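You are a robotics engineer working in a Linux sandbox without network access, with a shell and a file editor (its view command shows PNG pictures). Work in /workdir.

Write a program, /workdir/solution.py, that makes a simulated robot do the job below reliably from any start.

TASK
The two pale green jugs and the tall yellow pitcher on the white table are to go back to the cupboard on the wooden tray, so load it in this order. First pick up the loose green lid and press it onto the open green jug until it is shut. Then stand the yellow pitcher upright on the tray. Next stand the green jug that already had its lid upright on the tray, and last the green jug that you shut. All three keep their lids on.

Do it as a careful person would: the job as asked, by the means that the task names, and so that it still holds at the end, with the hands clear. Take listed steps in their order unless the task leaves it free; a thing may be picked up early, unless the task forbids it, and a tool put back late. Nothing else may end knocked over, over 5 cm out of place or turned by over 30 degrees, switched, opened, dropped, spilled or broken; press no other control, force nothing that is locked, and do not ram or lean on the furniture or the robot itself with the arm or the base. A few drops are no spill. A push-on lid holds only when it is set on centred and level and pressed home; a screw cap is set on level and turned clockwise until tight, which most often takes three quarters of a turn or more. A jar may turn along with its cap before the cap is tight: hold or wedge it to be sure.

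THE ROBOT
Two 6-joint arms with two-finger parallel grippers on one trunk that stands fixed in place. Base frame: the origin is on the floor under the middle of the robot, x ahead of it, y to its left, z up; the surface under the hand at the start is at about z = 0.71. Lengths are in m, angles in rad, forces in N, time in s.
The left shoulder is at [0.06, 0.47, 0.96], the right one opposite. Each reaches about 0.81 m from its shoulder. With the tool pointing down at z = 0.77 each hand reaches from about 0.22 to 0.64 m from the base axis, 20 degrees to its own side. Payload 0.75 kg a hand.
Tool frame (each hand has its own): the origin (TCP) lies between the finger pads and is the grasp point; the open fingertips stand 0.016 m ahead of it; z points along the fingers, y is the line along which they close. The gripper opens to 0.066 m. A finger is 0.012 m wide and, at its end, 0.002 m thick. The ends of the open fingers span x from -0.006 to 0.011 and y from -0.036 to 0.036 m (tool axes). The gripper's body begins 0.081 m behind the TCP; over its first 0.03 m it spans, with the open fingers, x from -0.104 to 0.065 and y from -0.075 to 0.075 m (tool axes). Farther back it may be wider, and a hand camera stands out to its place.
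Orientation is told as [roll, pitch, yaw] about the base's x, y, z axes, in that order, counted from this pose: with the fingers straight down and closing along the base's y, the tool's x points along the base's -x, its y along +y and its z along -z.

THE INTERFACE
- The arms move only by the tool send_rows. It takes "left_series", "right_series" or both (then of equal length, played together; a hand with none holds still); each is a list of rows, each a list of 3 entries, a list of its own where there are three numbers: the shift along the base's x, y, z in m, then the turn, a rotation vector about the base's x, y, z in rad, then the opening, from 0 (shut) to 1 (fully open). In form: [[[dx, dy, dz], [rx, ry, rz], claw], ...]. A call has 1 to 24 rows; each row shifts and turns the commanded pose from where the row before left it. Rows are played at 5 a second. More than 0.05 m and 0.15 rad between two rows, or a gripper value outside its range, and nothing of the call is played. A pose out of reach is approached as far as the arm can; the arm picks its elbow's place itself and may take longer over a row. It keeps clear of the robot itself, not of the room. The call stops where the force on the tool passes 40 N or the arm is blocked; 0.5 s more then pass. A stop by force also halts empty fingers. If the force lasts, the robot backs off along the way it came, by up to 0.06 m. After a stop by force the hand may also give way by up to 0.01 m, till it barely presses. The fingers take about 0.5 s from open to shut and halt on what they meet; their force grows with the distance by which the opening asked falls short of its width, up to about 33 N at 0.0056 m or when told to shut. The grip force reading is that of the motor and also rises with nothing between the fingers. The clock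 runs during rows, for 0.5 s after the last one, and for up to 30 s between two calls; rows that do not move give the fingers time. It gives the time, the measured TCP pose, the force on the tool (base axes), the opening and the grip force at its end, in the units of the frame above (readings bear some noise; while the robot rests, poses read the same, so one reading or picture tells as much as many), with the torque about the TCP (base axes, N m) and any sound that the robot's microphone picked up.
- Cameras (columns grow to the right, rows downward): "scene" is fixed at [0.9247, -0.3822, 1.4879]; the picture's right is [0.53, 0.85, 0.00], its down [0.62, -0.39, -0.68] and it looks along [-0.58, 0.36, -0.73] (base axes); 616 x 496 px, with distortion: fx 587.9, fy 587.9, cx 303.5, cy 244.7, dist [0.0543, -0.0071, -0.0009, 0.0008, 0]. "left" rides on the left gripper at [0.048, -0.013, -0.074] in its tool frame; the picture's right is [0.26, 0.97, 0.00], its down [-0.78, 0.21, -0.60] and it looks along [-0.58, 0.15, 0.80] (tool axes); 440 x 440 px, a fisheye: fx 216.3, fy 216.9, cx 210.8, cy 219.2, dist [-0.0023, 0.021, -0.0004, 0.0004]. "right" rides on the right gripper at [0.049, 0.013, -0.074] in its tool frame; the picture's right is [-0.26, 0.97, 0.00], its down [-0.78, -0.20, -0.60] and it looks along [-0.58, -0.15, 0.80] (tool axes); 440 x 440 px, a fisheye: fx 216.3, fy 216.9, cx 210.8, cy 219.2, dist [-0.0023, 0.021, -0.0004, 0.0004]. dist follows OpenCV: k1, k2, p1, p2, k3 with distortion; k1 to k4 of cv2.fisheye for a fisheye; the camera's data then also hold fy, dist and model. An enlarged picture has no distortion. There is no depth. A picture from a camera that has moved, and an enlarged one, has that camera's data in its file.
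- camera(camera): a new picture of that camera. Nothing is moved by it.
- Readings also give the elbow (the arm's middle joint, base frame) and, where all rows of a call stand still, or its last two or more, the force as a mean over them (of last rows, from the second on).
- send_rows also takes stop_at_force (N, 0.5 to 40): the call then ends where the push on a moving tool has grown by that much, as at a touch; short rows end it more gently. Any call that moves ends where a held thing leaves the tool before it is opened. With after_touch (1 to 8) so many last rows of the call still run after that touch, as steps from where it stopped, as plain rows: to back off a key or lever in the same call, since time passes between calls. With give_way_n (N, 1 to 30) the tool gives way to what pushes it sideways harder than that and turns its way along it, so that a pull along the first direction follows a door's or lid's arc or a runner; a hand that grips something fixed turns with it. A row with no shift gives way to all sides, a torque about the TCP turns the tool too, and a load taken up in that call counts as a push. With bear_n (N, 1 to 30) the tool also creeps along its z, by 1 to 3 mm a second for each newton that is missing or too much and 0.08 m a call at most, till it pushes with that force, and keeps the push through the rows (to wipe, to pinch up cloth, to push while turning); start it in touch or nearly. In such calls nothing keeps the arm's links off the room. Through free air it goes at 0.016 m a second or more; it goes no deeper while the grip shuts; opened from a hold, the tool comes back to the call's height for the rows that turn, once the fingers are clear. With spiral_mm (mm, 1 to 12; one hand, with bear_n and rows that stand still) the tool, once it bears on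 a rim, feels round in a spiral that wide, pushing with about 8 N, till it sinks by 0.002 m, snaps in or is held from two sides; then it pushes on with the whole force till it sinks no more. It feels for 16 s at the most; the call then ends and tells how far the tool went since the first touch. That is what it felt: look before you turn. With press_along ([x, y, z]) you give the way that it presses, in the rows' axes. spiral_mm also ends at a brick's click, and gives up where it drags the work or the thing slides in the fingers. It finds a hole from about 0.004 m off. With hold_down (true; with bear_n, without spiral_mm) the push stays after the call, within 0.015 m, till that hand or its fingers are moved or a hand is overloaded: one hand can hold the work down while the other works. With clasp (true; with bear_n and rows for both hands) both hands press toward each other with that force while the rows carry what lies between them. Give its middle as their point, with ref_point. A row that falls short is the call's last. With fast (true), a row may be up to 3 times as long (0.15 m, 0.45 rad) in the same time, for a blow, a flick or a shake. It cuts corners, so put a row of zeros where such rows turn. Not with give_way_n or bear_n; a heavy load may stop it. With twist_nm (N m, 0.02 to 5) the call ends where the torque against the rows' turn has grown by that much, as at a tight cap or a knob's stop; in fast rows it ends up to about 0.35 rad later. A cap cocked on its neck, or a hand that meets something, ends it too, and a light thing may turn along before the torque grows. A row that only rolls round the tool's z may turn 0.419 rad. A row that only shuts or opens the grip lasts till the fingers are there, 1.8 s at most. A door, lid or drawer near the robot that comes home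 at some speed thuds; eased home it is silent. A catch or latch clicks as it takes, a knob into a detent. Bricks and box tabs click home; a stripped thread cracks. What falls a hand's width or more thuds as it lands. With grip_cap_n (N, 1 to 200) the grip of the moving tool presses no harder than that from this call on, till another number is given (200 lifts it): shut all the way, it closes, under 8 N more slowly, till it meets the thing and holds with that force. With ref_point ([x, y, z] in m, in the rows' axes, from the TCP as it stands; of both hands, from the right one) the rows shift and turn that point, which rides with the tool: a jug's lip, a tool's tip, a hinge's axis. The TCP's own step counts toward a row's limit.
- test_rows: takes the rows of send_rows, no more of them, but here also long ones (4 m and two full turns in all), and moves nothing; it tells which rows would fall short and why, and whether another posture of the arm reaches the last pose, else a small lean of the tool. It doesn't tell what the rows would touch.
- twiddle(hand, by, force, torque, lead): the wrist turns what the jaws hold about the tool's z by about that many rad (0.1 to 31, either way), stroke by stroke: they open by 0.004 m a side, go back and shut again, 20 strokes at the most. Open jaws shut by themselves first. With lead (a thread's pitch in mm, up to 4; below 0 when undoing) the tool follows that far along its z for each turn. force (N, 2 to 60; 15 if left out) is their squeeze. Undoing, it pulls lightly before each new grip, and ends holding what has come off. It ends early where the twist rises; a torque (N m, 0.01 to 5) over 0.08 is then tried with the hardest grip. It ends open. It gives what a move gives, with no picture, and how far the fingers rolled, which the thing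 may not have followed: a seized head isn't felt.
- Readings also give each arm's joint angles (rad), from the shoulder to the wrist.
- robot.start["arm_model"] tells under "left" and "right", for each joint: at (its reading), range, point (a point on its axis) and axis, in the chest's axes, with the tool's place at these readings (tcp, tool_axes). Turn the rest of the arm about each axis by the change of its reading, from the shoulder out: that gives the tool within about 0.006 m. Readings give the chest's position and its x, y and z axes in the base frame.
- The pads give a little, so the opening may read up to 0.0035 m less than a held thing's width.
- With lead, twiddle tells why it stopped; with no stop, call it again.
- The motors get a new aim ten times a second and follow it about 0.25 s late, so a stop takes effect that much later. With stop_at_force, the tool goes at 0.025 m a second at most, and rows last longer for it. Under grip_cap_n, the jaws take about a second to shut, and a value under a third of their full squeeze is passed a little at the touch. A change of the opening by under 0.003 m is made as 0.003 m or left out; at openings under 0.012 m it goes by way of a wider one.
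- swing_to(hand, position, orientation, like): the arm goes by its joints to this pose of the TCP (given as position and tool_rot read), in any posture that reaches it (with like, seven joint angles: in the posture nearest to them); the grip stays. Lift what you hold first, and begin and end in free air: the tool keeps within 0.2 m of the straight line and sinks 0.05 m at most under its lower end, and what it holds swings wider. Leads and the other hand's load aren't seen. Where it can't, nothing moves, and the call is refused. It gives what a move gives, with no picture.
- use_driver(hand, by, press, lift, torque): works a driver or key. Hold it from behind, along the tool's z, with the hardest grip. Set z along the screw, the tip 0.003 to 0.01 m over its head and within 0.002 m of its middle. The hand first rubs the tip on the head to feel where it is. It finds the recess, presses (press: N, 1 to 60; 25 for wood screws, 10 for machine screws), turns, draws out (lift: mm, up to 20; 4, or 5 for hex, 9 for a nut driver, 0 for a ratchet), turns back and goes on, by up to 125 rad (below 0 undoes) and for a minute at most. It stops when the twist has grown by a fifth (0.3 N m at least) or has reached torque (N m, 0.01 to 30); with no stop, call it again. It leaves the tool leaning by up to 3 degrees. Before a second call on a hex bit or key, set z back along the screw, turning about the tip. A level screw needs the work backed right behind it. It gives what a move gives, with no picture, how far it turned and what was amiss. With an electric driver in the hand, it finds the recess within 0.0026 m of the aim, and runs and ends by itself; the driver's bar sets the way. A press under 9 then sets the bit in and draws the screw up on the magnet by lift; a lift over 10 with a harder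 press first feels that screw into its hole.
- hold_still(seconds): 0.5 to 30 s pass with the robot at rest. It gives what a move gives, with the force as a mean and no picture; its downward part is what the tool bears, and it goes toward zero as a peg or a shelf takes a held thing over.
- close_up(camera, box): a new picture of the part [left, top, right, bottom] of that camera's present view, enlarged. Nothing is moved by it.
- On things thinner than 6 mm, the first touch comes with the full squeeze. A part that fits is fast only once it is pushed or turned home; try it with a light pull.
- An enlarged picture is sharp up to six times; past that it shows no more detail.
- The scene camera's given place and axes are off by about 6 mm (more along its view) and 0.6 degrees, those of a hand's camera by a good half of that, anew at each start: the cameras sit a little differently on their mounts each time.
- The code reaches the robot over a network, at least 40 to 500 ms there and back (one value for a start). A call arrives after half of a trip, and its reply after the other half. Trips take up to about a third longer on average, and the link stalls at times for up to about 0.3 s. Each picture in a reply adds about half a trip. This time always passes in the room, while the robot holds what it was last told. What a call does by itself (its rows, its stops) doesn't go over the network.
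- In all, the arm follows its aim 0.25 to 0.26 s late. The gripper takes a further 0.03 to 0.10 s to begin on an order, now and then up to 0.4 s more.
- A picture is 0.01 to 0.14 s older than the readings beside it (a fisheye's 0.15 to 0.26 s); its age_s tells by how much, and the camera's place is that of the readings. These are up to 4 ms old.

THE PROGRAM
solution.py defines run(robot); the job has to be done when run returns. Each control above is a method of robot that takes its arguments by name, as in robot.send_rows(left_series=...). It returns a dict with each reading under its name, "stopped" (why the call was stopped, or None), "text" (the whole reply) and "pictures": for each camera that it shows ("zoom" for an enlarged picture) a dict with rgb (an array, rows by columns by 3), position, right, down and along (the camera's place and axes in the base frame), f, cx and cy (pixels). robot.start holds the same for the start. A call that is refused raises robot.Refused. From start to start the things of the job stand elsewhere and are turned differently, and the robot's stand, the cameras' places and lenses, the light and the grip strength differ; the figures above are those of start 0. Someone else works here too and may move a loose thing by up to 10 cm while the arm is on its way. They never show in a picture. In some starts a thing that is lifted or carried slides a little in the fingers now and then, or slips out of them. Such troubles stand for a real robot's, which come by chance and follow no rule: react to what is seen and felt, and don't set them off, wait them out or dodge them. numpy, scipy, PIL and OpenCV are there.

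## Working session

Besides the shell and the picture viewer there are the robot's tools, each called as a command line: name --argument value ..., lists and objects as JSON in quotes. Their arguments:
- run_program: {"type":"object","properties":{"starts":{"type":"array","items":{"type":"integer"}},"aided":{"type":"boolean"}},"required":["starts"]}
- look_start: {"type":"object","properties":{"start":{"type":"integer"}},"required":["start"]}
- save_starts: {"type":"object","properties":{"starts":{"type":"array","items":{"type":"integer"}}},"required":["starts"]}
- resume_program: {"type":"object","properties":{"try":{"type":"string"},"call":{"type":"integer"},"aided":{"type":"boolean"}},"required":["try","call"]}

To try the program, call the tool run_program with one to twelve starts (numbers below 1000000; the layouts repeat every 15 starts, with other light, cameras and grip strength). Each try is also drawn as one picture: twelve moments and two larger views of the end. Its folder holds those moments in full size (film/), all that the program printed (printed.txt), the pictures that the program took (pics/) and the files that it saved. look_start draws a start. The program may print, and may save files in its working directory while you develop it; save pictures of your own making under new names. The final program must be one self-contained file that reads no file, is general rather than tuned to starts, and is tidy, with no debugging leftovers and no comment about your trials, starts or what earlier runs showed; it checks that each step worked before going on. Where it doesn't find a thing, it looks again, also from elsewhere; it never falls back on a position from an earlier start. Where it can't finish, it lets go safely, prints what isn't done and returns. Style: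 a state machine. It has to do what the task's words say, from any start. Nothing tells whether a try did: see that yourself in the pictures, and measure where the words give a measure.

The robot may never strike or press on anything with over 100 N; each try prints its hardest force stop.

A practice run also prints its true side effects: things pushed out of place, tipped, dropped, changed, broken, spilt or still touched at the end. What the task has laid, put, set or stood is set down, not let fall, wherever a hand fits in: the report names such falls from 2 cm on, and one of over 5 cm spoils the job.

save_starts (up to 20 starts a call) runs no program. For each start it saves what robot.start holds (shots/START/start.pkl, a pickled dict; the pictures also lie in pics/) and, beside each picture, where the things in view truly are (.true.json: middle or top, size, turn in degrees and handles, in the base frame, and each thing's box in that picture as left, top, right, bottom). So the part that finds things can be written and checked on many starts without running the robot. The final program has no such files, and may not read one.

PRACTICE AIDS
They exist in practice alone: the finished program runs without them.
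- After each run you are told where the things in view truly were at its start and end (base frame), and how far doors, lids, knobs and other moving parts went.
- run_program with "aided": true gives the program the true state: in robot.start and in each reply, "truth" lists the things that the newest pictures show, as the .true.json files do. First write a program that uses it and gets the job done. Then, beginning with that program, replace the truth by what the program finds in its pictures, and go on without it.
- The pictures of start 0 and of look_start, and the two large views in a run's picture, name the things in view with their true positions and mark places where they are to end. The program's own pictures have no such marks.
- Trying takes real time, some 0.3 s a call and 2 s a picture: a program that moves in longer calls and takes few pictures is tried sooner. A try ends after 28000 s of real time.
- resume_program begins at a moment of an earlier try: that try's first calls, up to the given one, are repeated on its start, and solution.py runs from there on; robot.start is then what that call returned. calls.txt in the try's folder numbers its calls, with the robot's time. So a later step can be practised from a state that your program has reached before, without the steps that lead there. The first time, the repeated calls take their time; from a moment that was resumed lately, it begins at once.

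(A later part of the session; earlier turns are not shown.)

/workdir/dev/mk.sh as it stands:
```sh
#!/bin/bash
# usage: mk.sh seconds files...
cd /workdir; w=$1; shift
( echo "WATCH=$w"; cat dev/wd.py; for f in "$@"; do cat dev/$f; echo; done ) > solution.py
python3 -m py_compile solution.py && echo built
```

View /tmp/m.png

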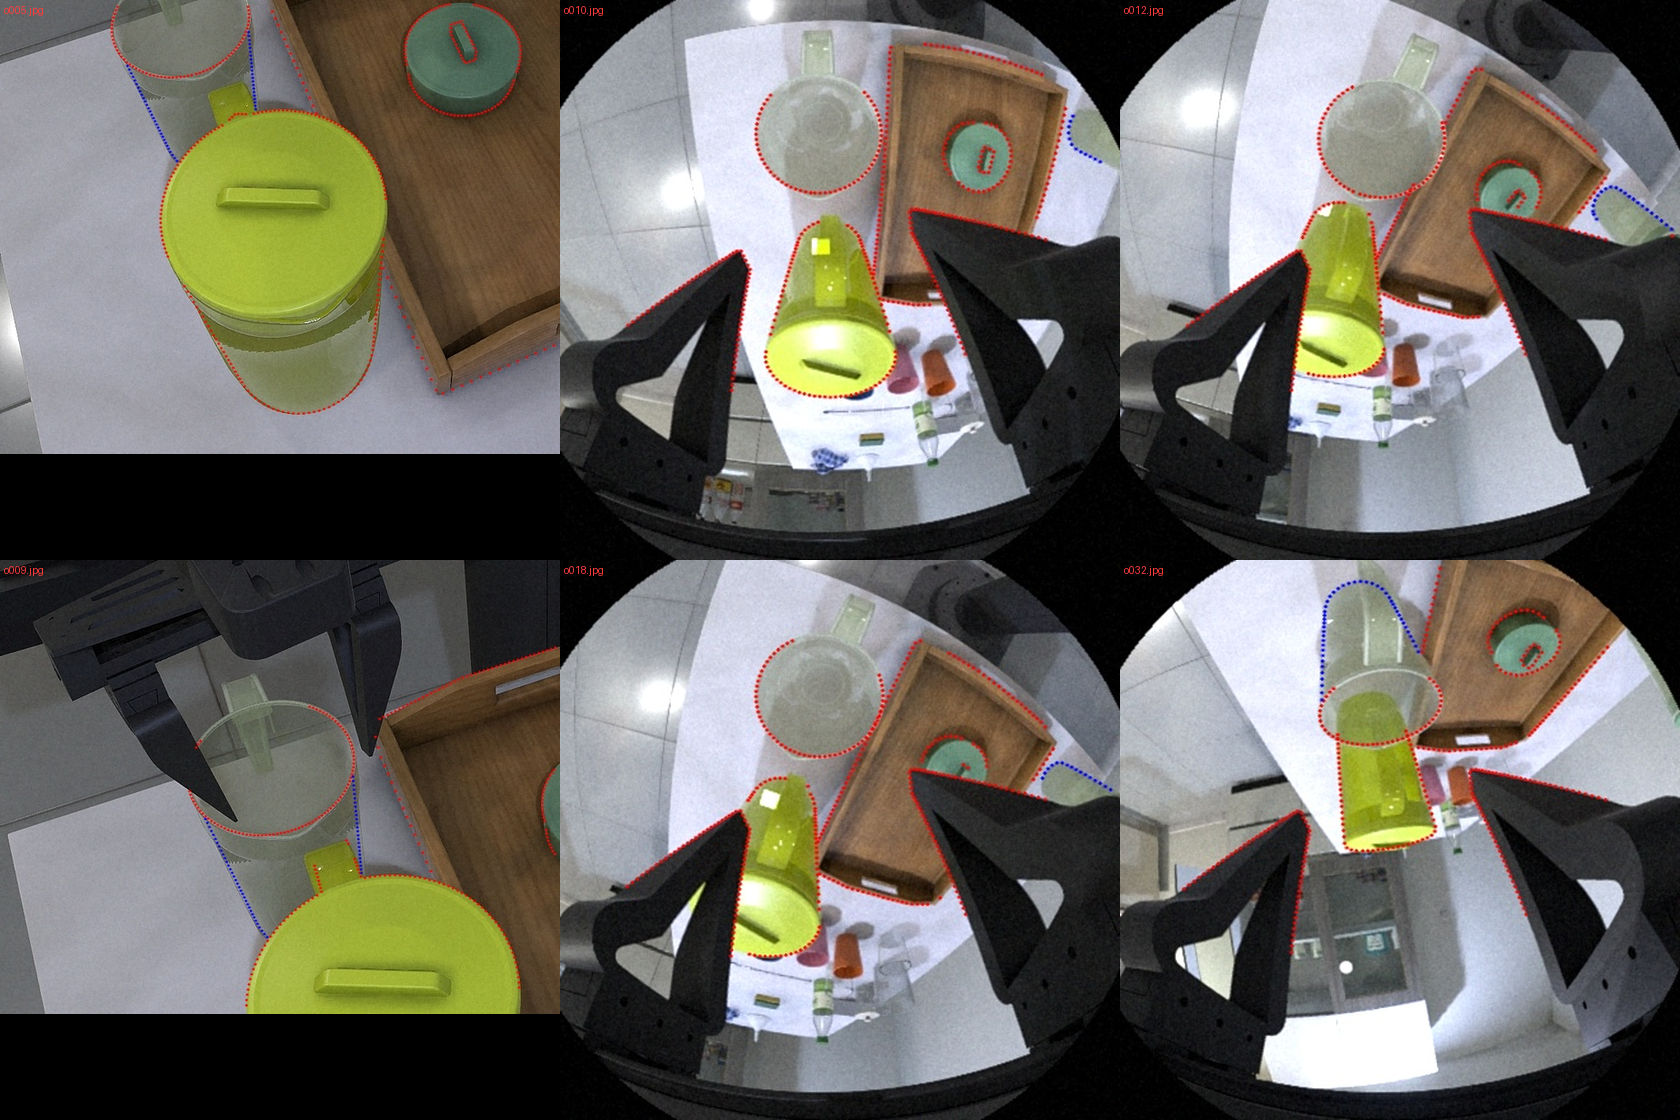

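```bash
cd /workdir; ls; ls dev; wc -l dev/p*.py; cat dev/b.sh; cat dev/p1_base.py
```

```text
__pycache__
dev
pics
runs
shots
solution.py
start0
tmp
an1.py
an2.py
an3.py
an4.py
an5.py
b.sh
cam.py
common.py
data.py
e1.py
e2.py
e3.py
e4.py
e5.py
ed.py
fing.py
fing2.py
fr.py
geo.py
kin.py
lab.py
mk.sh
mont.py
p1_base.py
p1_old.py
p2_arm.py
p3_shapes.py
p4_see.py
p5_world.py
p6_plan.py
p7_job.py
probe1.py
probe2.py
probe3.py
probe4.py
probe5.py
probe6.py
probe7.py
rect.py
replay.py
rp.py
see0.py
shapes0.py
sm.py
t1.py
t2.py
t3.py
t_dbg.py
t_log.py
tr.py
wd.py
  106 dev/p1_base.py
   79 dev/p1_old.py
  182 dev/p2_arm.py
   80 dev/p3_shapes.py
  245 dev/p4_see.py
  242 dev/p5_world.py
  272 dev/p6_plan.py
  372 dev/p7_job.py
   13 dev/probe1.py
   21 dev/probe2.py
   31 dev/probe3.py
   38 dev/probe4.py
   42 dev/probe5.py
   18 dev/probe6.py
   10 dev/probe7.py
 1751 total
#!/bin/bash
cd /workdir; dev/mk.sh ${1:-1500} p1_base.py p2_arm.py p3_shapes.py p4_see.py p5_world.py p6_plan.py p7_job.py t_dbg.py
from enum import Enum
from itertools import product

import cv2
import numpy as np
from scipy.spatial.transform import Rotation

TABLE_Z = 0.71
UP = np.array([0.0, 0.0, 1.0])
DOWN = np.diag([-1.0, 1.0, -1.0])


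class Setback(Exception):
    """A step did not work out; the state machine decides how to go on."""


# ---------------------------------------------------------------- geometry

def axis_turn(a, i, j):
    R = np.zeros(np.shape(a) + (3, 3)) + np.eye(3)
    R[..., i, i] = R[..., j, j] = np.cos(a)
    R[..., j, i] = np.sin(a)
    R[..., i, j] = -np.sin(a)
    return R


def rot_y(a):
    return axis_turn(a, 2, 0)


def rot_z(a):
    return axis_turn(a, 0, 1)


def turn(vector):
    return Rotation.from_rotvec(vector).as_matrix()


def turn_vector(matrix):
    return Rotation.from_matrix(matrix).as_rotvec()


def wrap(a, period=2 * np.pi):
    return (a + period / 2) % period - period / 2


def norm(v):
    return np.sqrt(np.sum(np.square(v), axis=-1))


def unit(v):
    return v / (norm(v)[..., None] + 1e-12)


class Pose:
    """A rigid placement, or an array of them: position p and rotation matrix R."""

    def __init__(self, p=(0, 0, 0), R=np.eye(3)):
        p, R = np.asarray(p, float), np.asarray(R, float)
        shape = np.broadcast_shapes(p.shape[:-1], R.shape[:-2])
        self.p, self.R = np.broadcast_to(p, shape + (3,)), np.broadcast_to(R, shape + (3, 3))

    @staticmethod
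    def upright(x, y, z, yaw):
        return Pose(np.stack(np.broadcast_arrays(x, y, z), -1), rot_z(yaw))

    def __getitem__(self, index):
        return Pose(self.p[index], self.R[index])

    def __matmul__(self, other):
        return Pose(self.p + (self.R @ other.p[..., None])[..., 0], self.R @ other.R)

    def __call__(self, points):
        """Carries points from this frame into the outer one."""
        return points @ np.swapaxes(self.R, -1, -2) + (self.p if self.p.ndim == 1 else self.p[..., None, :])

    def inverse(self):
        back = np.swapaxes(self.R, -1, -2)
        return Pose(-(back @ self.p[..., None])[..., 0], back)

    def shifted(self, shift):
        return Pose(self.p + shift, self.R)

    def nudged(self, step):
        """Shifted by step[:3] and turned about its own origin by step[3:]."""
        return Pose(self.p + step[..., :3], turn(step[..., 3:]) @ self.R)

    def offset_from(self, other):
        """The step that nudges other onto this pose."""
        return np.concatenate([self.p - other.p, turn_vector(self.R @ np.swapaxes(other.R, -1, -2))], -1)

    def line_to(self, other, count):
        return self.nudged(np.linspace(0, 1, count)[:, None] * other.offset_from(self))

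    @property
    def yaw(self):
        return np.arctan2(self.R[..., 1, 0] - self.R[..., 0, 1], self.R[..., 0, 0] + self.R[..., 1, 1])

    @property
    def tilt(self):
        return np.arccos(np.clip(self.R[..., 2, 2], -1, 1))


def pointing(heading, lean, roll=0.0):
    """Tool axes with the fingers leaning from straight down toward a heading."""
    return rot_z(heading) @ rot_y(-np.asarray(lean)) @ DOWN @ rot_z(roll)
```

```bash
cd /workdir; cat dev/p2_arm.py dev/p3_shapes.py
```

```text
# ---------------------------------------------------------------- the arms

MIRROR = {'left': -1, 'right': 1}
UPPER_ARM, FOREARM, HAND, ELBOW_SKEW = 0.3059, 0.300, 0.200, 0.1974
JOINT_LOW = np.array([-3.054, -1.815, 0.035, -3.054, -1.833, -3.054])
JOINT_HIGH = np.array([3.054, 1.2217, 3.107, 3.054, 2.199, 3.054])
JOINT_STIFFNESS = np.array([43.0, 265.0, 227.0, 10.0, 37.0, 10.0])
JOINT_PLAY = np.array([[0.002, 0.012, 0.005, 0.002, 0.002, 0.002],  # the lag that friction causes at once
                       [0.001, 0.006, 0.001, 0.000, 0.001, 0.000]])  # and what it adds on a longer way
PARKED = np.array([-0.3, -0.6, 1.8, 0.0, 1.7, 0.0])
FULL_OPENING = 0.066


def shoulder(side):
    return np.array([0.06, -0.47 * MIRROR[side], 0.96])


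def limbs(side, q):
    """The tool's pose, the elbow and the wrist at joint angles q."""
    s = MIRROR[side]
    base = rot_z(s * q[..., 0])
    elbow = shoulder(side) + (base @ rot_y(q[..., 1] + ELBOW_SKEW))[..., 2] * UPPER_ARM
    fore = base @ rot_y(q[..., 1] + q[..., 2])
    wrist = elbow + fore[..., 2] * FOREARM
    R = fore @ rot_z(s * q[..., 3]) @ rot_y(q[..., 4]) @ rot_z(s * q[..., 5])
    return Pose(wrist + R[..., 2] * HAND, R), elbow, wrist


def forward(side, q):
    return limbs(side, q)[0]


def jacobian(side, q):
    return forward(side, q + 1e-5 * np.eye(6)).offset_from(forward(side, q)).T / 1e-5


def inverse(side, tool, bend):
    """Joint angles with the elbow up and the wrist bent to the side bend (1 or -1); NaN out of reach."""
    s = MIRROR[side]
    x, y, z = np.moveaxis(tool.p - tool.R[..., 2] * HAND - shoulder(side), -1, 0)
    span = np.sqrt(x * x + y * y + z * z)
    bearing, slope = np.arctan2(y, x), np.arctan2(np.hypot(x, y), z)
    with np.errstate(invalid='ignore'):
        upper = slope - np.arccos((UPPER_ARM ** 2 + span ** 2 - FOREARM ** 2) / (2 * UPPER_ARM * span))
        fore = slope + np.arccos((FOREARM ** 2 + span ** 2 - UPPER_ARM ** 2) / (2 * FOREARM * span))
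    M = np.swapaxes(rot_z(bearing) @ rot_y(fore), -1, -2) @ tool.R
    return np.stack(np.broadcast_arrays(
        s * bearing, upper - ELBOW_SKEW, fore - upper + ELBOW_SKEW,
        s * np.arctan2(bend * M[..., 1, 2], bend * M[..., 0, 2]),
        bend * np.arccos(np.clip(M[..., 2, 2], -1, 1)),
        s * np.arctan2(bend * M[..., 2, 1], -bend * M[..., 2, 0])), -1)


def sag(q):
    return np.array([0, -0.008 - 0.022 * np.sin(q[1] + ELBOW_SKEW), -0.009, 0, 0, 0])


def paced(path, step):
    """Waypoints along a joint path, at most step apart and easing in and out."""
    along = np.r_[0, np.cumsum(np.abs(np.diff(path, axis=0) * [2, 2, 1.5, 1, 1, 0.7]).max(1) + 1e-9)]
    count = int(np.ceil(along[-1] / step)) + 2 * (along[-1] > step / 2)
    speed = np.minimum(np.minimum(np.arange(1, count + 1), np.arange(count, 0, -1)), 3)
    at = np.cumsum(speed) / speed.sum() * along[-1]
    return np.stack([np.interp(at, along, column) for column in path.T], 1)


class Link:
    """The line to the robot. It keeps the newest readings and what was heard."""

    def __init__(self, robot):
        self.robot = robot
        self.readings = dict(robot.start)
        self.sounds = ''

    def call(self, control, **arguments):
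        try:
            reply = getattr(self.robot, control)(**arguments)
        except self.robot.Refused as refusal:
            raise Setback(f'{control} was refused: {refusal}')
        self.readings.update(reply)
        self.sounds += str(reply.get('heard') or '')
        return reply


class Arm:
    """Drives one arm by its joint readings and makes up for its sag and friction."""

    def __init__(self, link, side):
        self.link, self.side = link, side
        self.claw = 1.0
        self.offsets = np.zeros(6)
        self.command = self.joints + sag(self.joints)
        self.sense = np.zeros((2, 6))

    def reading(self, name):
        return self.link.readings[f'{self.side}_{name}']

    @property
    def read_pose(self):
        return Pose(self.reading('position'), Rotation.from_euler('xyz', self.reading('tool_rot')).as_matrix() @ DOWN)

    @property
    def joints(self):
        """The true joint angles: those read, refined by the finer pose reading, plus their offsets."""
        q = np.delete(self.reading('joint angles'), 2)
        scale = np.array([1, 1, 1, 0.2, 0.2, 0.2])
        J = jacobian(self.side, q) * scale[:, None]
        miss = self.read_pose.offset_from(forward(self.side, q)) * scale
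        return q + np.linalg.solve(J.T @ J + 1e-3 * np.eye(6), J.T @ miss) + self.offsets

    @property
    def opening(self):
        return self.reading('gripper_width')

    @property
    def lag(self):
        """How far the command is ahead of the joints, beyond the usual sag and friction."""
        q = self.joints
        return self.command - q - sag(q) - np.sum(JOINT_PLAY * self.sense, 0)

    def strain(self, free_lag):
        """How much farther the command lies below the tool than it did in free air."""
        return jacobian(self.side, self.joints)[2] @ (free_lag - self.lag)

    def send(self, rows):
        for first in range(0, len(rows), 24):
            reply = self.link.call('send_rows', **{f'{self.side}_series': rows[first:first + 24]})
            if reply['stopped']:
                self.swing(self.joints)
                raise Setback(f'the {self.side} arm was stopped: {reply["stopped"]}')

    def swing(self, q):
        """Goes to the joint angles q by the joints themselves, which also sets the command afresh."""
        self.command, self.sense = q - self.offsets + sag(q), np.zeros((2, 6))
        pose = forward(self.side, self.command)
        self.link.call('swing_to', hand=self.side, position=pose.p.tolist(), like=np.insert(self.command, 2, 0).tolist(),
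                       orientation=Rotation.from_matrix(pose.R @ DOWN).as_euler('xyz').tolist())

    def play(self, commands):
        """Sends joint commands as rows and checks that the arm keeps up with them."""
        for first in range(0, len(commands), 20):
            batch, rows = commands[first:first + 20], []
            poses = forward(self.side, np.vstack([self.command, batch]))
            for step in poses[1:].offset_from(poses[:-1]):
                count = int(max(norm(step[:3]) / 0.049, norm(step[3:]) / 0.149)) + 1
                rows += [[(step[:3] / count).tolist(), (step[3:] / count).tolist(), self.claw]] * count
            self.command = batch[-1]
            self.send(rows)
            if np.abs(self.lag).max() > 0.3:
                self.swing(self.joints)
                raise Setback(f'the {self.side} arm did not follow')

    def follow(self, path, step=0.06):
        """Goes from the present joint angles through those of the path."""
        q, lag, commands = self.joints, self.lag, []
        for waypoint in paced(np.vstack([q, path]), step):
            self.sense = np.clip(self.sense + (waypoint - q) / [[0.001], [0.015]], -1, 1)
            q = waypoint
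            commands.append(q + lag + sag(q) + np.sum(JOINT_PLAY * self.sense, 0))
        self.play(np.array(commands))

    def settle(self, goal, tolerance, tries=10):
        """Creeps on until the tool is within tolerance of where the joint angles goal put it."""
        for _ in range(tries):
            q = self.joints
            miss = forward(self.side, goal).offset_from(forward(self.side, q))
            if max(norm(miss[:3]), 0.15 * norm(miss[3:])) < tolerance:
                break
            self.follow(np.where(np.abs(goal - q) > 0.4 * tolerance * np.array([1, 1, 2, 3, 3, 5]), goal, q))

    def bear_down(self, force):
        """Pushes straight down harder by that many N."""
        self.play([self.command - force * jacobian(self.side, self.joints)[2] / JOINT_STIFFNESS])

    def relax(self, free_lag):
        """Takes back whatever the arm pushes with."""
        self.play(self.command + np.outer([0.5, 1], free_lag - self.lag))

    def grip(self, opening):
        self.claw = float(np.clip(opening / FULL_OPENING, 0, 1))
        self.send([[[0, 0, 0], [0, 0, 0], self.claw]] * 2)

# ---------------------------------------------------------------- what the things look like
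# A vessel's frame stands under its axis with x toward the handle; the lid's x runs along its rib.

class Part:
    """A convex piece of a thing, the colour cue that marks its outline, and whether it shows the thing's turn."""

    def __init__(self, vertices, cue, pointer=False):
        self.vertices = np.asarray(vertices, float)
        self.cue, self.pointer = cue, pointer


def lathe(*profile, count=60):
    a = np.linspace(0, 2 * np.pi, count, endpoint=False)
    return np.vstack([np.c_[r * np.cos(a), r * np.sin(a), np.full(count, z)] for r, z in profile])


def slab(half_width, *outline):
    return np.array([(x, y, z) for x, z in outline for y in (-half_width, half_width)])


def handle(cue, *sections):
    """Pieces between cross-sections, each given as half width, outer corner and inner corner."""
    return [Part(np.vstack([slab(*a), slab(*b)]), cue, True) for a, b in zip(sections, sections[1:])]


def green_lid(z):
    return Part(lathe((0.0517, z + 0.028), (0.0517, z + 0.034)), 'green')


TRAY_FLOOR = 0.009
LID_SEAT = 0.147
JUG_RIM = 0.1726
JUG = [Part(lathe((0.0388, 0), (0.0401, 0.008), (0.050, 0.165)), 'tint')] + handle(
    'tint', (0.0104, (0.05, 0.169), (0.05, 0.154)), (0.0104, (0.0804, 0.169), (0.075, 0.154)),
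    (0.0104, (0.097, 0.1535), (0.0872, 0.150)), (0.0104, (0.0972, 0.105), (0.0914, 0.105)),
    (0.0053, (0.091, 0.0587), (0.0841, 0.0587)))
SHAPES = {
    'tray': [Part(np.vstack([slab(0.138, (-0.199, 0), (0.199, 0)), slab(0.14, (-0.2, 0.0434), (0.2, 0.0434))]), 'wood')]
    + [Part(np.vstack([slab(0.14, (0.2 * s, 0.0434), (0.189 * s, 0.0434)),
                       slab(0.065, (0.2 * s, 0.062), (0.189 * s, 0.062))]), 'wood') for s in (-1, 1)],
    'lid': [green_lid(0), Part(lathe((0.0488, 0), (0.0495, 0.028)), 'green'),
            Part(slab(0.005, (-0.017, 0.038), (-0.017, 0.052), (0.017, 0.052), (0.017, 0.038)), 'shade', True)],
    'open jug': [Part(lathe((0.0522, JUG_RIM)), 'rim')] + JUG,
    'shut jug': [green_lid(LID_SEAT)] + JUG,
    'pitcher': [Part(lathe((0.0687, 0.232), (0.0687, 0.238), (0.066, 0.2417)), 'yellow'),
                Part(lathe((0.048, 0), (0.0548, 0.008), (0.0682, 0.228)), 'yellow'),
                Part([(-0.077, 0, 0.231), (-0.062, 0.028, 0.231), (-0.062, -0.028, 0.231), (-0.064, 0, 0.19)], 'yellow')]
    + handle('yellow', (0.0102, (0.064, 0.2236), (0.064, 0.2105)), (0.0102, (0.1006, 0.2236), (0.095, 0.2105)),
             (0.0102, (0.1188, 0.207), (0.107, 0.203)), (0.0102, (0.113, 0.115), (0.1045, 0.115)),
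             (0.0102, (0.0888, 0.0678), (0.0833, 0.0693)), (0.0102, (0.058, 0.0505), (0.058, 0.0541))),
}
DISCS = {'lid': (0.0517, 0.033), 'open jug': (0.0522, JUG_RIM), 'shut jug': (0.0517, LID_SEAT + 0.032),
         'pitcher': (0.0687, 0.236)}  # radius and height of the round top


def fingers(opening, grown=False):
    """The two finger blades in the tool frame; grown, they also cover their carriages."""
    sections = [(0.016, (-0.0015, 0.0082), (0, 0.002)), (-0.04, (-0.021, 0.0197), (0.0053, 0.0255))]
    if grown:
        sections += [(-0.045, (-0.021, 0.02), (0.002, 0.036)), (-0.07, (-0.021, 0.02), (0.0, 0.036))]
    blade = np.array([(x, y + opening / 2, z) for z, xs, ys in sections for x in xs for y in ys])
    return [Part(blade * [1, s, 1], 'dark') for s in (-1, 1)]


def arm_balls(side, q, opening):
    """Balls that cover an arm (centres, radii): sixteen for the fingers, the rest of the hand, nine from the wrist back."""
    hand = np.array(
        [(x, s * (opening / 2 + y), z, r) for x, y, z, r in (
            (0.003, 0.001, 0.012, 0.005), (0.002, 0.004, -0.003, 0.007), (-0.006, 0.010, -0.02, 0.008),
            (0.008, 0.010, -0.02, 0.008), (-0.011, 0.016, -0.04, 0.011), (0.01, 0.016, -0.04, 0.011),
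            (-0.006, 0.02, -0.062, 0.016), (0.006, 0.02, -0.062, 0.016)) for s in (-1, 1)]
        + [(x, y, -0.098, 0.02) for y in (-0.059, -0.03, 0, 0.03, 0.059) for x in (-0.008, 0.008)]
        + [(-0.085, 0, -0.105, 0.034), (-0.045, 0, -0.12, 0.02), (0.054, 0.014 * MIRROR[side], -0.082, 0.014),
           (0, 0, -0.13, 0.032), (0, 0, -0.165, 0.032)])
    tool, elbow, wrist = limbs(side, q)
    links = [wrist + (elbow - wrist) * t for t in np.linspace(0, 1, 7)] \
        + [elbow + (shoulder(side) - elbow) * t for t in (0.2, 0.4)]
    centres = np.concatenate([tool(hand[:, :3]), np.stack(links, -2)], -2)
    return centres, np.r_[hand[:, 3], np.full(len(links), 0.04)]
```

```bash
cd /workdir; cat dev/p4_see.py
```

```text
# ---------------------------------------------------------------- reading pictures

CUES = {  # weights on log R, G, B; the step across an outline that counts as clear; how true the shape is (m)
    'wood': ((1.0, -1.0, 0.0), 0.15, 0.0006),
    'green': ((-1.0, 1.0, 0.0), 0.10, 0.0003),
    'yellow': ((-0.5, 1.0, -0.5), 0.15, 0.0010),
    'tint': ((-0.58, 1.0, -0.42), 0.035, 0.0012),
    'rim': ((-0.2, 0.9, -0.2), 0.04, 0.0004),
    'shade': ((0.3, 0.4, 0.3), 0.12, 0.0008),
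    'dark': ((-0.3, -0.4, -0.3), 0.35, 0.0006),
}


class View:
    """A picture with its camera; side names the hand that carries the camera, if any."""

    def __init__(self, picture, side=None):
        self.rgb = cv2.GaussianBlur(picture['rgb'].astype(np.float32), (0, 0), 0.6)
        u, _, vt = np.linalg.svd(np.array([picture[k] for k in ('right', 'down', 'along')], float).T)
        self.given = self.camera = Pose(picture['position'], u @ vt)
        self.side = side
        self.focal = np.array([picture['f'], picture.get('fy', picture['f'])])
        self.centre = np.array([picture['cx'], picture['cy']])
        self.fisheye = picture.get('model') == 'fisheye'
        self.dist = picture.get('dist')
        self.size = np.array(self.rgb.shape[1::-1])
        self.screens = []
        self.balls = np.zeros((0, 3)), np.zeros(0)

    def project(self, points):
        """Pixels of points; those out of sight land far outside the picture."""
        q = self.camera.inverse()(points)
        if self.fisheye:
            radius = norm(q[..., :2]) + 1e-12
            angle = np.arctan2(radius, q[..., 2])
            bent = angle * np.polyval([*self.dist[::-1], 1], angle ** 2)
            xy = q[..., :2] * (np.where(angle < 1.05, bent, 10 * angle) / radius)[..., None]
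        else:
            xy = q[..., :2] / np.maximum(q[..., 2:], 1e-4)
            if self.dist is not None:
                k1, k2, p1, p2, k3 = self.dist
                x, y = np.moveaxis(np.clip(xy, -1.5, 1.5), -1, 0)
                r2 = x * x + y * y
                gain = 1 + r2 * (k1 + r2 * (k2 + r2 * k3))
                xy = np.stack([x * gain + 2 * p1 * x * y + p2 * (r2 + 2 * x * x),
                               y * gain + 2 * p2 * x * y + p1 * (r2 + 2 * y * y)], -1)
        return xy * self.focal + self.centre

    def shows(self, pixels, margin=4):
        return np.all((pixels >= margin) & (pixels <= self.size - 1 - margin), axis=-1)

    def behind_robot(self, points):
        """Which points the robot's own fingers (screens) or links (balls) hide."""
        rays = unit(points - self.camera.p)
        centres, radii = self.balls[0] - self.camera.p, self.balls[1]
        along = rays @ centres.T
        hidden = ((along > 0) & (along < norm(points - self.camera.p)[:, None])
                  & (norm(centres) ** 2 - along ** 2 < radii ** 2)).any(1)
        for vertices in self.screens:
            hidden |= (rays @ silhouette(vertices, self.camera.p)[1].T).min(1) > -0.03
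        return hidden

    def colours(self, pixels):
        flat = np.clip(pixels, -5, 2000).astype(np.float32).reshape(len(pixels), -1, 2)
        out = cv2.remap(self.rgb, flat, None, cv2.INTER_LINEAR, borderMode=cv2.BORDER_REPLICATE)
        return out.reshape(pixels.shape[:-1] + (3,))


def cue_value(colours, cue):
    return np.log(colours + 8.0) @ np.array(CUES[cue][0], np.float32) / CUES[cue][1]


def edge_score(cue, inner, middle, outer):
    """How much three cue values across a line look like the outline of that cue (0 to 1)."""
    if cue == 'rim':
        step = middle - 0.7 * np.maximum(inner, outer) - 0.3 * np.minimum(inner, outer)
    else:
        step = np.abs(inner - outer) if cue == 'shade' else inner - outer
    return 1 - 1 / (1 + np.maximum(step, 0) ** 2)


def silhouette(vertices, eye):
    """Indices of a convex part's outline as seen from eye, and the inward normals of its sight cone."""
    rays = unit(vertices - eye)
    axis = unit(rays.mean(0))
    side = unit(np.cross(axis, [0.3, 0.9, 0.1]))
    flat = np.c_[rays @ side, rays @ np.cross(axis, side)] / np.maximum(rays @ axis, 0.02)[:, None]
    ring = cv2.convexHull((flat * 1000).astype(np.float32), returnPoints=False)[:, 0]
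    walls = unit(np.cross(rays[ring], rays[np.roll(ring, -1)]))
    return ring, walls * np.sign(np.sum(walls @ axis))


class Outline:
    """Sample points (in the thing's frame) on the visible outline of one part, and how many more are hidden."""

    def __init__(self, name, part, points, inward, hidden):
        self.name, self.part, self.points, self.inward, self.hidden = name, part, points, inward, hidden


def outlines(view, scene, wanted, gap=1.0):
    """The outlines of the wanted things in a scene, which maps names to (parts, pose).

    Points within gap pixels of something that hides them are left out."""
    eye = view.camera.p
    cones = []
    for name, (parts, pose) in scene.items():
        for part in parts:
            vertices = pose(part.vertices)
            cones.append((name, part, vertices, *silhouette(vertices, eye)))
    found = []
    for name, part, vertices, ring, walls in cones:
        if name not in wanted:
            continue
        a, b = vertices[ring], vertices[np.roll(ring, -1)]
        along = np.r_[0, np.cumsum(norm(unit(a - eye) - unit(b - eye)) * view.focal[0])]
        spacing = np.clip(4.0, along[-1] / 160, along[-1] / 12)
        at = np.arange(spacing / 2, along[-1], spacing)
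        edge = np.searchsorted(along, at) - 1
        points = a[edge] + (b[edge] - a[edge]) * ((at - along[edge]) / np.diff(along)[edge])[:, None]
        local = scene[name][1].inverse()(points)
        rays = unit(points - eye)
        own = np.ones(len(points), bool)
        free = view.shows(view.project(points))
        if part.cue == 'dark':
            own &= local[:, 2] > -0.032  # only the blades have straight edges
        else:
            free &= ~view.behind_robot(points)
        if part.cue == 'rim':
            own &= local[:, 0] > -0.038  # the spout breaks the circle
        for other_name, other, other_vertices, _, other_walls in cones:
            if other is part and other_name == name or part.cue == 'dark':
                continue
            depth = (rays @ other_walls.T).min(1) * view.focal[0]
            blends = other.cue == part.cue or part.cue == 'tint'
            if other_name == name:
                own &= ~(blends & (depth > (-1 if other.pointer else -gap)))
            elif other.cue != 'dark':
                nearer = norm(other_vertices.mean(0) - eye) < norm(points - eye)
                free &= ~((blends | nearer & (other.cue not in ('wood', 'rim'))) & (depth > -gap))
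        keep = own & free
        if own.any():
            found.append(Outline(name, part, local[keep], walls[edge[keep]], np.sum(own & ~free)))
    return found


def edge_profiles(view, outline, pose, reach):
    """Edge scores and colours on short lines that cross the outline from inside to outside."""
    cue = outline.part.cue
    points = pose(outline.points)
    pixels = view.project(points)
    tangent = unit(view.project(points + 1e-5 * unit(np.cross(outline.inward, points - view.camera.p))) - pixels)
    normal = tangent[:, ::-1] * [1, -1]
    normal *= -np.sign(np.sum(normal * (view.project(points + 1e-5 * outline.inward) - pixels), 1))[:, None]
    gap = max(2, int(round(0.002 * view.focal[0] / np.median(norm(points - view.camera.p))))) if cue == 'rim' else 2
    steps = np.arange(-reach - gap - 1, reach + gap + 2)
    colours = view.colours(pixels[:, None, None] + steps[:, None, None] * normal[:, None, None]
                           + np.array([-1.6, 0, 1.6])[:, None] * tangent[:, None, None]).mean(2)
    value = cue_value(colours, cue)
    value = value[:, :-2] / 4 + value[:, 1:-1] / 2 + value[:, 2:] / 4
    score = edge_score(cue, value[:, :-2 * gap], value[:, gap:-gap], value[:, 2 * gap:])
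    return pixels, normal, score, colours[:, gap + 1:-gap - 1]


def match_edges(view, outline, pose, reach):
    """For each outline point: the picture's nearest clear edge, its normal, and its score."""
    pixels, normal, score, colours = edge_profiles(view, outline, pose, reach + 4)
    steps = np.arange(-reach - 4, reach + 5)
    rows = np.arange(len(pixels))
    best = 4 + np.argmax((score * np.exp(-0.5 * (steps / (1.5 * reach)) ** 2))[:, 4:-4], 1)
    near = rows[:, None], best[:, None] + np.arange(-4, 5)
    if outline.part.cue in ('rim', 'shade'):
        mass = score[near] ** 2 + 1e-9
        offset = mass @ np.arange(-4, 5) / mass.sum(1)
    else:
        inner, outer = colours[near][:, :2].mean(1), colours[near][:, -2:].mean(1)
        mix = np.einsum('nkc,nc->nk', colours[near] - outer[:, None], inner - outer)
        offset = np.clip(mix[:, 1:-1] / (norm(inner - outer)[:, None] ** 2 + 1), -0.1, 1.1).sum(1) - 3.5
    return pixels + normal * (steps[best] + offset)[:, None], normal, score[rows, best]


def edge_misses(view, outline, pose, match):
    """The points, their misses in pixels, the misses' slopes by a shift of each point, and the expected miss."""
    target, normal, _ = match
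    points = pose(outline.points)
    pixels = view.project(points + 1e-5 * np.eye(4, 3, -1)[:, None])
    slope = np.sum((pixels[1:] - pixels[0]) * normal, 2).T / 1e-5
    return points, np.sum((pixels[0] - target) * normal, 1), slope, np.hypot(0.5, norm(slope) * CUES[outline.part.cue][2])


def overhead(view, z, cell):
    """The picture laid out on the level plane at height z: ground points, colours, and where it is valid."""
    ground = np.stack(np.broadcast_arrays(np.arange(0.1, 1.0, cell)[:, None], np.arange(-0.7, 0.7, cell), z), -1)
    pixels = view.project(ground)
    return ground, view.colours(pixels), view.shows(pixels, 1)


def disc_candidates(view, shape, foot, allowed, count=3):
    """The likeliest places (x, y) of a thing's round top."""
    cell = 0.0025
    (radius, height), cue = DISCS[shape], SHAPES[shape][0].cue
    ground, colours, valid = overhead(view, foot + height, cell)
    value = np.where(valid, cue_value(cv2.GaussianBlur(colours, (0, 0), 0.7), cue), np.nan)
    total = np.zeros(value.shape, np.float32)
    for a in np.linspace(0, 2 * np.pi, 36, endpoint=False):
        shifts = [np.rint(-r / cell * np.array([np.cos(a), np.sin(a)])).astype(int) for r in radius + np.array([-0.006, 0, 0.006])]
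        total += np.nan_to_num(edge_score(cue, *(np.roll(value, s, (0, 1)) for s in shifts)))
    total = cv2.GaussianBlur(total, (0, 0), 0.8) * allowed(ground)
    places = []
    for _ in range(count):
        best = np.unravel_index(np.argmax(total), total.shape)
        if total[best] > 7:
            places.append(ground[best][:2])
        total[norm(ground - ground[best]) < 0.02] = 0
    return places


def tray_candidate(view):
    """The place and turn at which the tray's rectangle covers the most wood."""
    cell = 0.01
    ground, colours, valid = overhead(view, TABLE_Z + 0.03, cell)
    wood = np.where((cue_value(colours, 'wood') > 1.3) & (colours[..., 1] > colours[..., 2]), 1, -0.3) * valid
    offsets = np.stack(np.meshgrid(*[np.arange(-25, 26) * cell] * 2, indexing='ij'), -1)
    options = []
    for yaw in np.radians(np.arange(-90, 90, 4)):
        inside = np.all(np.abs(offsets @ rot_z(yaw)[:2, :2]) < [0.203, 0.143], -1)
        cover = cv2.filter2D(wood.astype(np.float32), -1, inside / inside.sum(), borderType=cv2.BORDER_CONSTANT)
        options.append((cover.max(), *ground[np.unravel_index(np.argmax(cover), cover.shape)][:2], yaw))
    cover, *place = max(options)
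    return place if cover > 0.25 else None


def turn_scores(view, scene, name, yaws):
    """For each yaw, the length of the handle's or rib's outline that lies on edges, less the length that does not."""
    parts, pose = scene[name]
    others = {n: entry for n, entry in scene.items() if n != name and norm(entry[1].p - pose.p) < 0.35}
    per_metre = view.focal[0] / norm(pose.p + [0, 0, 0.1] - view.camera.p)
    reach = int(np.clip(0.002 * per_metre, 1, 4))
    scores = np.zeros(len(yaws))
    for i, yaw in enumerate(yaws):
        turned = Pose(pose.p, rot_z(yaw))
        for outline in outlines(view, {**others, name: (parts, turned)}, [name], 3 + 0.004 * per_metre):
            if outline.part.pointer and len(outline.points):
                scores[i] += np.sum(edge_profiles(view, outline, turned, reach)[2].max(1) - 0.35) * 4 / per_metre
    return scores
```

```bash
cd /workdir; cat dev/p5_world.py
```

```text
# ---------------------------------------------------------------- keeping track of the things

NAMES = {'pitcher': 'pitcher', 'tray': 'tray', 'lid': 'lid', 'lidded jug': 'shut jug', 'open jug': 'open jug'}
VESSELS = ['pitcher', 'lidded jug', 'open jug']  # in the order of loading
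BLOCKS = ['scene', 'left', 'right', 'left lens', 'right lens', *NAMES]
SURE = 0.55  # share of an outline that has to lie on clear edges


def block(name):
    return slice(6 * BLOCKS.index(name), 6 * BLOCKS.index(name) + 6)


def standing(shift, spin):
    """Standard deviations for a thing that stands upright on a known surface."""
    return np.array([shift, shift, 2e-4, 1e-3, 1e-3, spin])


class Thing:
    """A thing's shape and rough pose: in the base frame, or in the tool frame of the hand that carries it."""

    def __init__(self, shape, anchor, carrier=None):
        self.shape, self.anchor, self.carrier = shape, anchor, carrier
        self.turn_known = True
        self.turn_votes = 0


class World:
    """A Kalman filter over the things' poses, the joints' offsets and the cameras' mounting errors."""

    def __init__(self, link, arms):
        self.link, self.arms = link, arms
        self.shapes = dict(NAMES)
        self.things = {}
        self.focus = None  # the thing whose turn is checked anew in every picture
        self.state = np.zeros(6 * len(BLOCKS))
        self.cov = np.diag(np.r_[[0.008] * 3, [0.011] * 3, [0.035] * 12, ([0.004] * 3 + [0.006] * 3) * 2,
                                 np.ones(6 * len(NAMES))] ** 2)
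        self.mounts = {s: arm.read_pose.inverse() @ View(link.robot.start['pictures'][s]).given for s, arm in arms.items()}
        self.last_joints = {s: arm.joints for s, arm in arms.items()}

    def put(self, name, pose, sigma, carrier=None):
        known = self.things[name].turn_known if name in self.things else True
        self.things[name] = Thing(self.shapes[name], pose, carrier)
        self.things[name].turn_known = known
        at = block(name)
        self.state[at] = self.cov[at] = self.cov[:, at] = 0
        self.cov[at, at] = np.diag(sigma ** 2)

    def shut_jug(self):
        """From now on the loose lid is a part of the jug that was open."""
        del self.shapes['lid'], self.things['lid']
        self.shapes['open jug'] = self.things['open jug'].shape = 'shut jug'
        self.loosen('open jug', standing(0.003, 0.05))

    def loosen(self, name, sigma):
        self.cov[block(name), block(name)] += np.diag(np.square(sigma))

    def tool(self, side, state=None, view=None):
        """The true pose of a tool; a picture from its camera tells its reading at that moment."""
        arm = self.arms[side]
        offsets = (self.state if state is None else state)[..., block(side)]
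        read = view.given @ self.mounts[side].inverse() if view and view.side == side else arm.read_pose
        q = np.delete(arm.reading('joint angles'), 2)
        return forward(side, q + offsets) @ forward(side, q).inverse() @ read

    def camera(self, view, state):
        if view.side is None:
            return view.given.nudged(state[..., block('scene')])
        return self.tool(view.side, state, view) @ self.mounts[view.side].nudged(state[..., block(f'{view.side} lens')])

    def pose(self, name, state=None, view=None):
        state = self.state if state is None else state
        if name == 'fingers':
            return self.tool(view.side, state, view)
        thing, error = self.things[name], state[..., block(name)]
        if thing.carrier:
            return self.tool(thing.carrier, state, view) @ Pose().nudged(error) @ thing.anchor
        return thing.anchor.nudged(error)

    def grip(self, name):
        """The pose of a carried thing in the tool frame."""
        return Pose().nudged(self.state[block(name)]) @ self.things[name].anchor

    def floor(self, x, y):
        """The height of the surface at a place: the tray's floor or the table."""
        inside = 'tray' in self.things and np.all(np.abs(self.pose('tray').inverse()(np.array([x, y, 0]))[:2]) < [0.2, 0.14])
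        return TABLE_Z + TRAY_FLOOR * inside

    def stage(self, view, state):
        """Sets the view's camera and what hides things from it, and returns the scene for this state."""
        view.camera = self.camera(view, state)
        scene = {}
        for name, thing in self.things.items():
            parts = [part for part in SHAPES[thing.shape] if thing.turn_known or not part.pointer]
            scene[name] = parts, self.pose(name, state, view)
        balls = [arm_balls(s, arm.joints, arm.opening) for s, arm in self.arms.items() if s != view.side]
        view.balls = np.vstack([b[0] for b in balls]), np.concatenate([b[1] for b in balls])
        if view.side:
            tool, opening = self.tool(view.side, state, view), self.arms[view.side].opening
            view.screens = [tool(part.vertices) for part in fingers(opening, True)]
            if opening > FULL_OPENING - 0.001:
                scene['fingers'] = fingers(opening), tool
        return scene

    def fit(self, view, names):
        """The state and covariance after matching the outlines of these things, and the support for each."""
        state, prior = self.state, np.linalg.inv(self.cov)
        information = prior
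        for share in (1, 0.75, 0.5, 0.3, 0.15, 0.05):
            scene = self.stage(view, state)
            probes = state + 1e-6 * np.eye(len(state))
            by_camera = self.camera(view, probes).offset_from(view.camera).T / 1e-6
            by_thing = {n: self.pose(n, probes, view).offset_from(scene[n][1]).T / 1e-6 for n in names if n in scene}

            def terms(outline, pose, match):
                points, miss, slope, sigma = edge_misses(view, outline, pose, match)
                rows = np.c_[slope, np.cross(points - pose.p, slope)] @ by_thing[outline.name] \
                    - np.c_[slope, np.cross(points - view.camera.p, slope)] @ by_camera
                return rows, miss, sigma

            matches, found = [], outlines(view, scene, names)
            for outline in (o for o in found if len(o.points)):
                pose = scene[outline.name][1]
                rows = terms(outline, pose, match_edges(view, outline, pose, 1))[0]
                doubt = np.sqrt(np.median(np.sum(rows @ self.cov * rows, 1)))
                reach = int(3 + share * min(3 * doubt, 30))
                matches.append((outline, reach, match_edges(view, outline, pose, reach)))
            for narrowing in (1, 0.5, 0.25):
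                view.camera = self.camera(view, state)
                poses = {n: self.pose(n, state, view) for n in by_thing}
                information, gradient, hits = prior.copy(), prior @ (state - self.state), {}
                for outline, reach, match in matches:
                    rows, miss, sigma = terms(outline, poses[outline.name], match)
                    weight = (match[2] / (1 + (miss / (narrowing * reach + sigma)) ** 2) / sigma) ** 2
                    weight *= min(1, 25 / len(miss))
                    # A whole outline may look a little too large or shifted; such errors do not average out.
                    common = np.c_[0.7 * sigma, 0.25 * match[1]]
                    spread = np.diag(1 / (weight + 1e-9)) + common @ common.T
                    weighted = np.linalg.solve(spread, rows).T
                    information += weighted @ rows
                    gradient += weighted @ miss
                    hits[outline] = np.sum(np.minimum(match[2] / 0.6, 1) * (np.abs(miss) < 0.5 + 2 * sigma))
                state = state - np.linalg.solve(information, gradient)
        return state, np.linalg.inv(information), {o.name: support(o.name, found, hits) for o in hits}

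    def adopt(self, state, cov):
        self.state, self.cov = state, (cov + cov.T) / 2
        for side, arm in self.arms.items():
            arm.offsets = state[block(side)]

    def absorb(self, view):
        """Learns from a picture. Returns the things that it confirms, where they were or near there."""
        for side, arm in self.arms.items():
            self.loosen(side, np.full(6, 0.0003 + 0.003 * np.sqrt(min(1, norm(arm.joints - self.last_joints[side])))))
            self.last_joints[side] = arm.joints
        self.loosen('scene', np.full(6, 3e-4))
        for name, thing in self.things.items():
            self.loosen(name, np.array([0.001] * 3 + [0.01] * 3) if thing.carrier else standing(3e-4, 0.005) * [1, 1, 0, 0, 0, 1])
        names = [*self.things, 'fingers']
        state, cov, votes = self.fit(view, names)
        missed = [n for n, (share, size) in votes.items() if share < SURE]
        if missed:
            state, cov, _ = self.fit(view, [n for n in names if n not in missed])
        self.adopt(state, cov)
        seen = {n for n, (share, size) in votes.items() if share >= SURE and size >= 0.3}
        for name in self.shapes:
            if name not in self.things or name in missed and votes[name][1] >= 0.25:
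                carried = name in self.things and self.things[name].carrier
                if self.trace_slide(view, name) if carried else self.search(view, name):
                    seen.add(name)
            if name in seen and not self.things[name].carrier and (name == self.focus or not self.things[name].turn_known):
                self.find_turn(view, name)
        return seen

    def trace_slide(self, view, name):
        """Looks for a carried thing that has slid in the fingers."""
        cov = self.cov.copy()
        self.loosen(name, [0.012] * 3 + [0.15] * 3)
        state, wider_cov, votes = self.fit(view, [name])
        found = votes.get(name, (0, 0))[0] >= SURE + 0.1
        self.adopt(*((state, wider_cov) if found else (self.state, cov)))
        return found

    def search(self, view, name):
        """Looks for a thing all over the picture, or near its last place if it has one."""
        shape, before = self.shapes[name], self.things.get(name)
        last = self.pose(name) if before else None
        others = [self.pose(n).p for n, t in self.things.items() if n not in (name, 'tray') and not t.carrier]

        def allowed(ground):
            free = np.all([norm((ground - p)[..., :2]) > 0.085 for p in others], 0)
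            return free & (norm((ground - last.p)[..., :2]) < 0.16) if before else free

        self.stage(view, self.state)
        if name == 'tray':
            places = [place for place in [tray_candidate(view)] if place]
        else:
            places = [(*xy, last.yaw if before else 0) for xy in disc_candidates(view, shape, TABLE_Z + 0.004, allowed)]
        saved, options = (self.state.copy(), self.cov.copy()), []
        for x, y, yaw in places:
            z = TABLE_Z if name == 'tray' else self.floor(x, y)
            self.put(name, Pose.upright(x, y, z, yaw), standing(0.012, 0.06))
            self.things[name].turn_known = name == 'tray'
            state, cov, votes = self.fit(view, [name])
            share, size = votes.get(name, (0, 0))
            if share >= (0.8 if SHAPES[shape][0].cue == 'green' else 0.6) and size >= 0.4:
                options.append((share + 0.2 * size, self.things[name], state, cov))
        self.state, self.cov = saved
        self.things.pop(name, None)
        if options:
            _, self.things[name], state, cov = max(options, key=lambda option: option[0])
            self.adopt(state, cov)
        elif before:
            self.things[name] = before
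        return bool(options)

    def find_turn(self, view, name):
        """Gathers votes for the direction of a handle or rib and settles on one that stands out."""
        thing = self.things[name]
        period = np.pi if name == 'lid' else 2 * np.pi
        yaws = np.linspace(0, period, 36 if name == 'lid' else 90, endpoint=False)
        scene = self.stage(view, self.state)
        pose = scene[name][1]
        scene[name] = SHAPES[thing.shape], pose
        if name == 'lid' and view.focal[0] / norm(pose.p - view.camera.p) < 900:
            return
        thing.turn_votes = (0 if thing.turn_known else thing.turn_votes) + turn_scores(view, scene, name, yaws)
        best = np.argmax(thing.turn_votes)
        rival = thing.turn_votes[np.abs(wrap(yaws - yaws[best], period)) > 0.5].max()
        if thing.turn_votes[best] > max(rival, 0) + (0.015 if name == 'lid' else 0.03):
            thing.anchor = Pose(thing.anchor.p, rot_z(wrap(yaws[best] - pose.yaw, period)) @ thing.anchor.R)
            thing.turn_known = True
            self.loosen(name, standing(0, 0.06))
            self.adopt(*self.fit(view, [name])[:2])


def support(name, found, hits):
    """The share of a thing's visible outline that lies on clear edges, and the share of it that is in view."""
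    hit, shown, hidden = np.sum([np.array([hits.get(o, 0), len(o.points), o.hidden])
                                 * (0.3 if o.part.cue in ('tint', 'shade') else 1) for o in found if o.name == name], 0)
    return hit / shown, shown / (shown + hidden)
```

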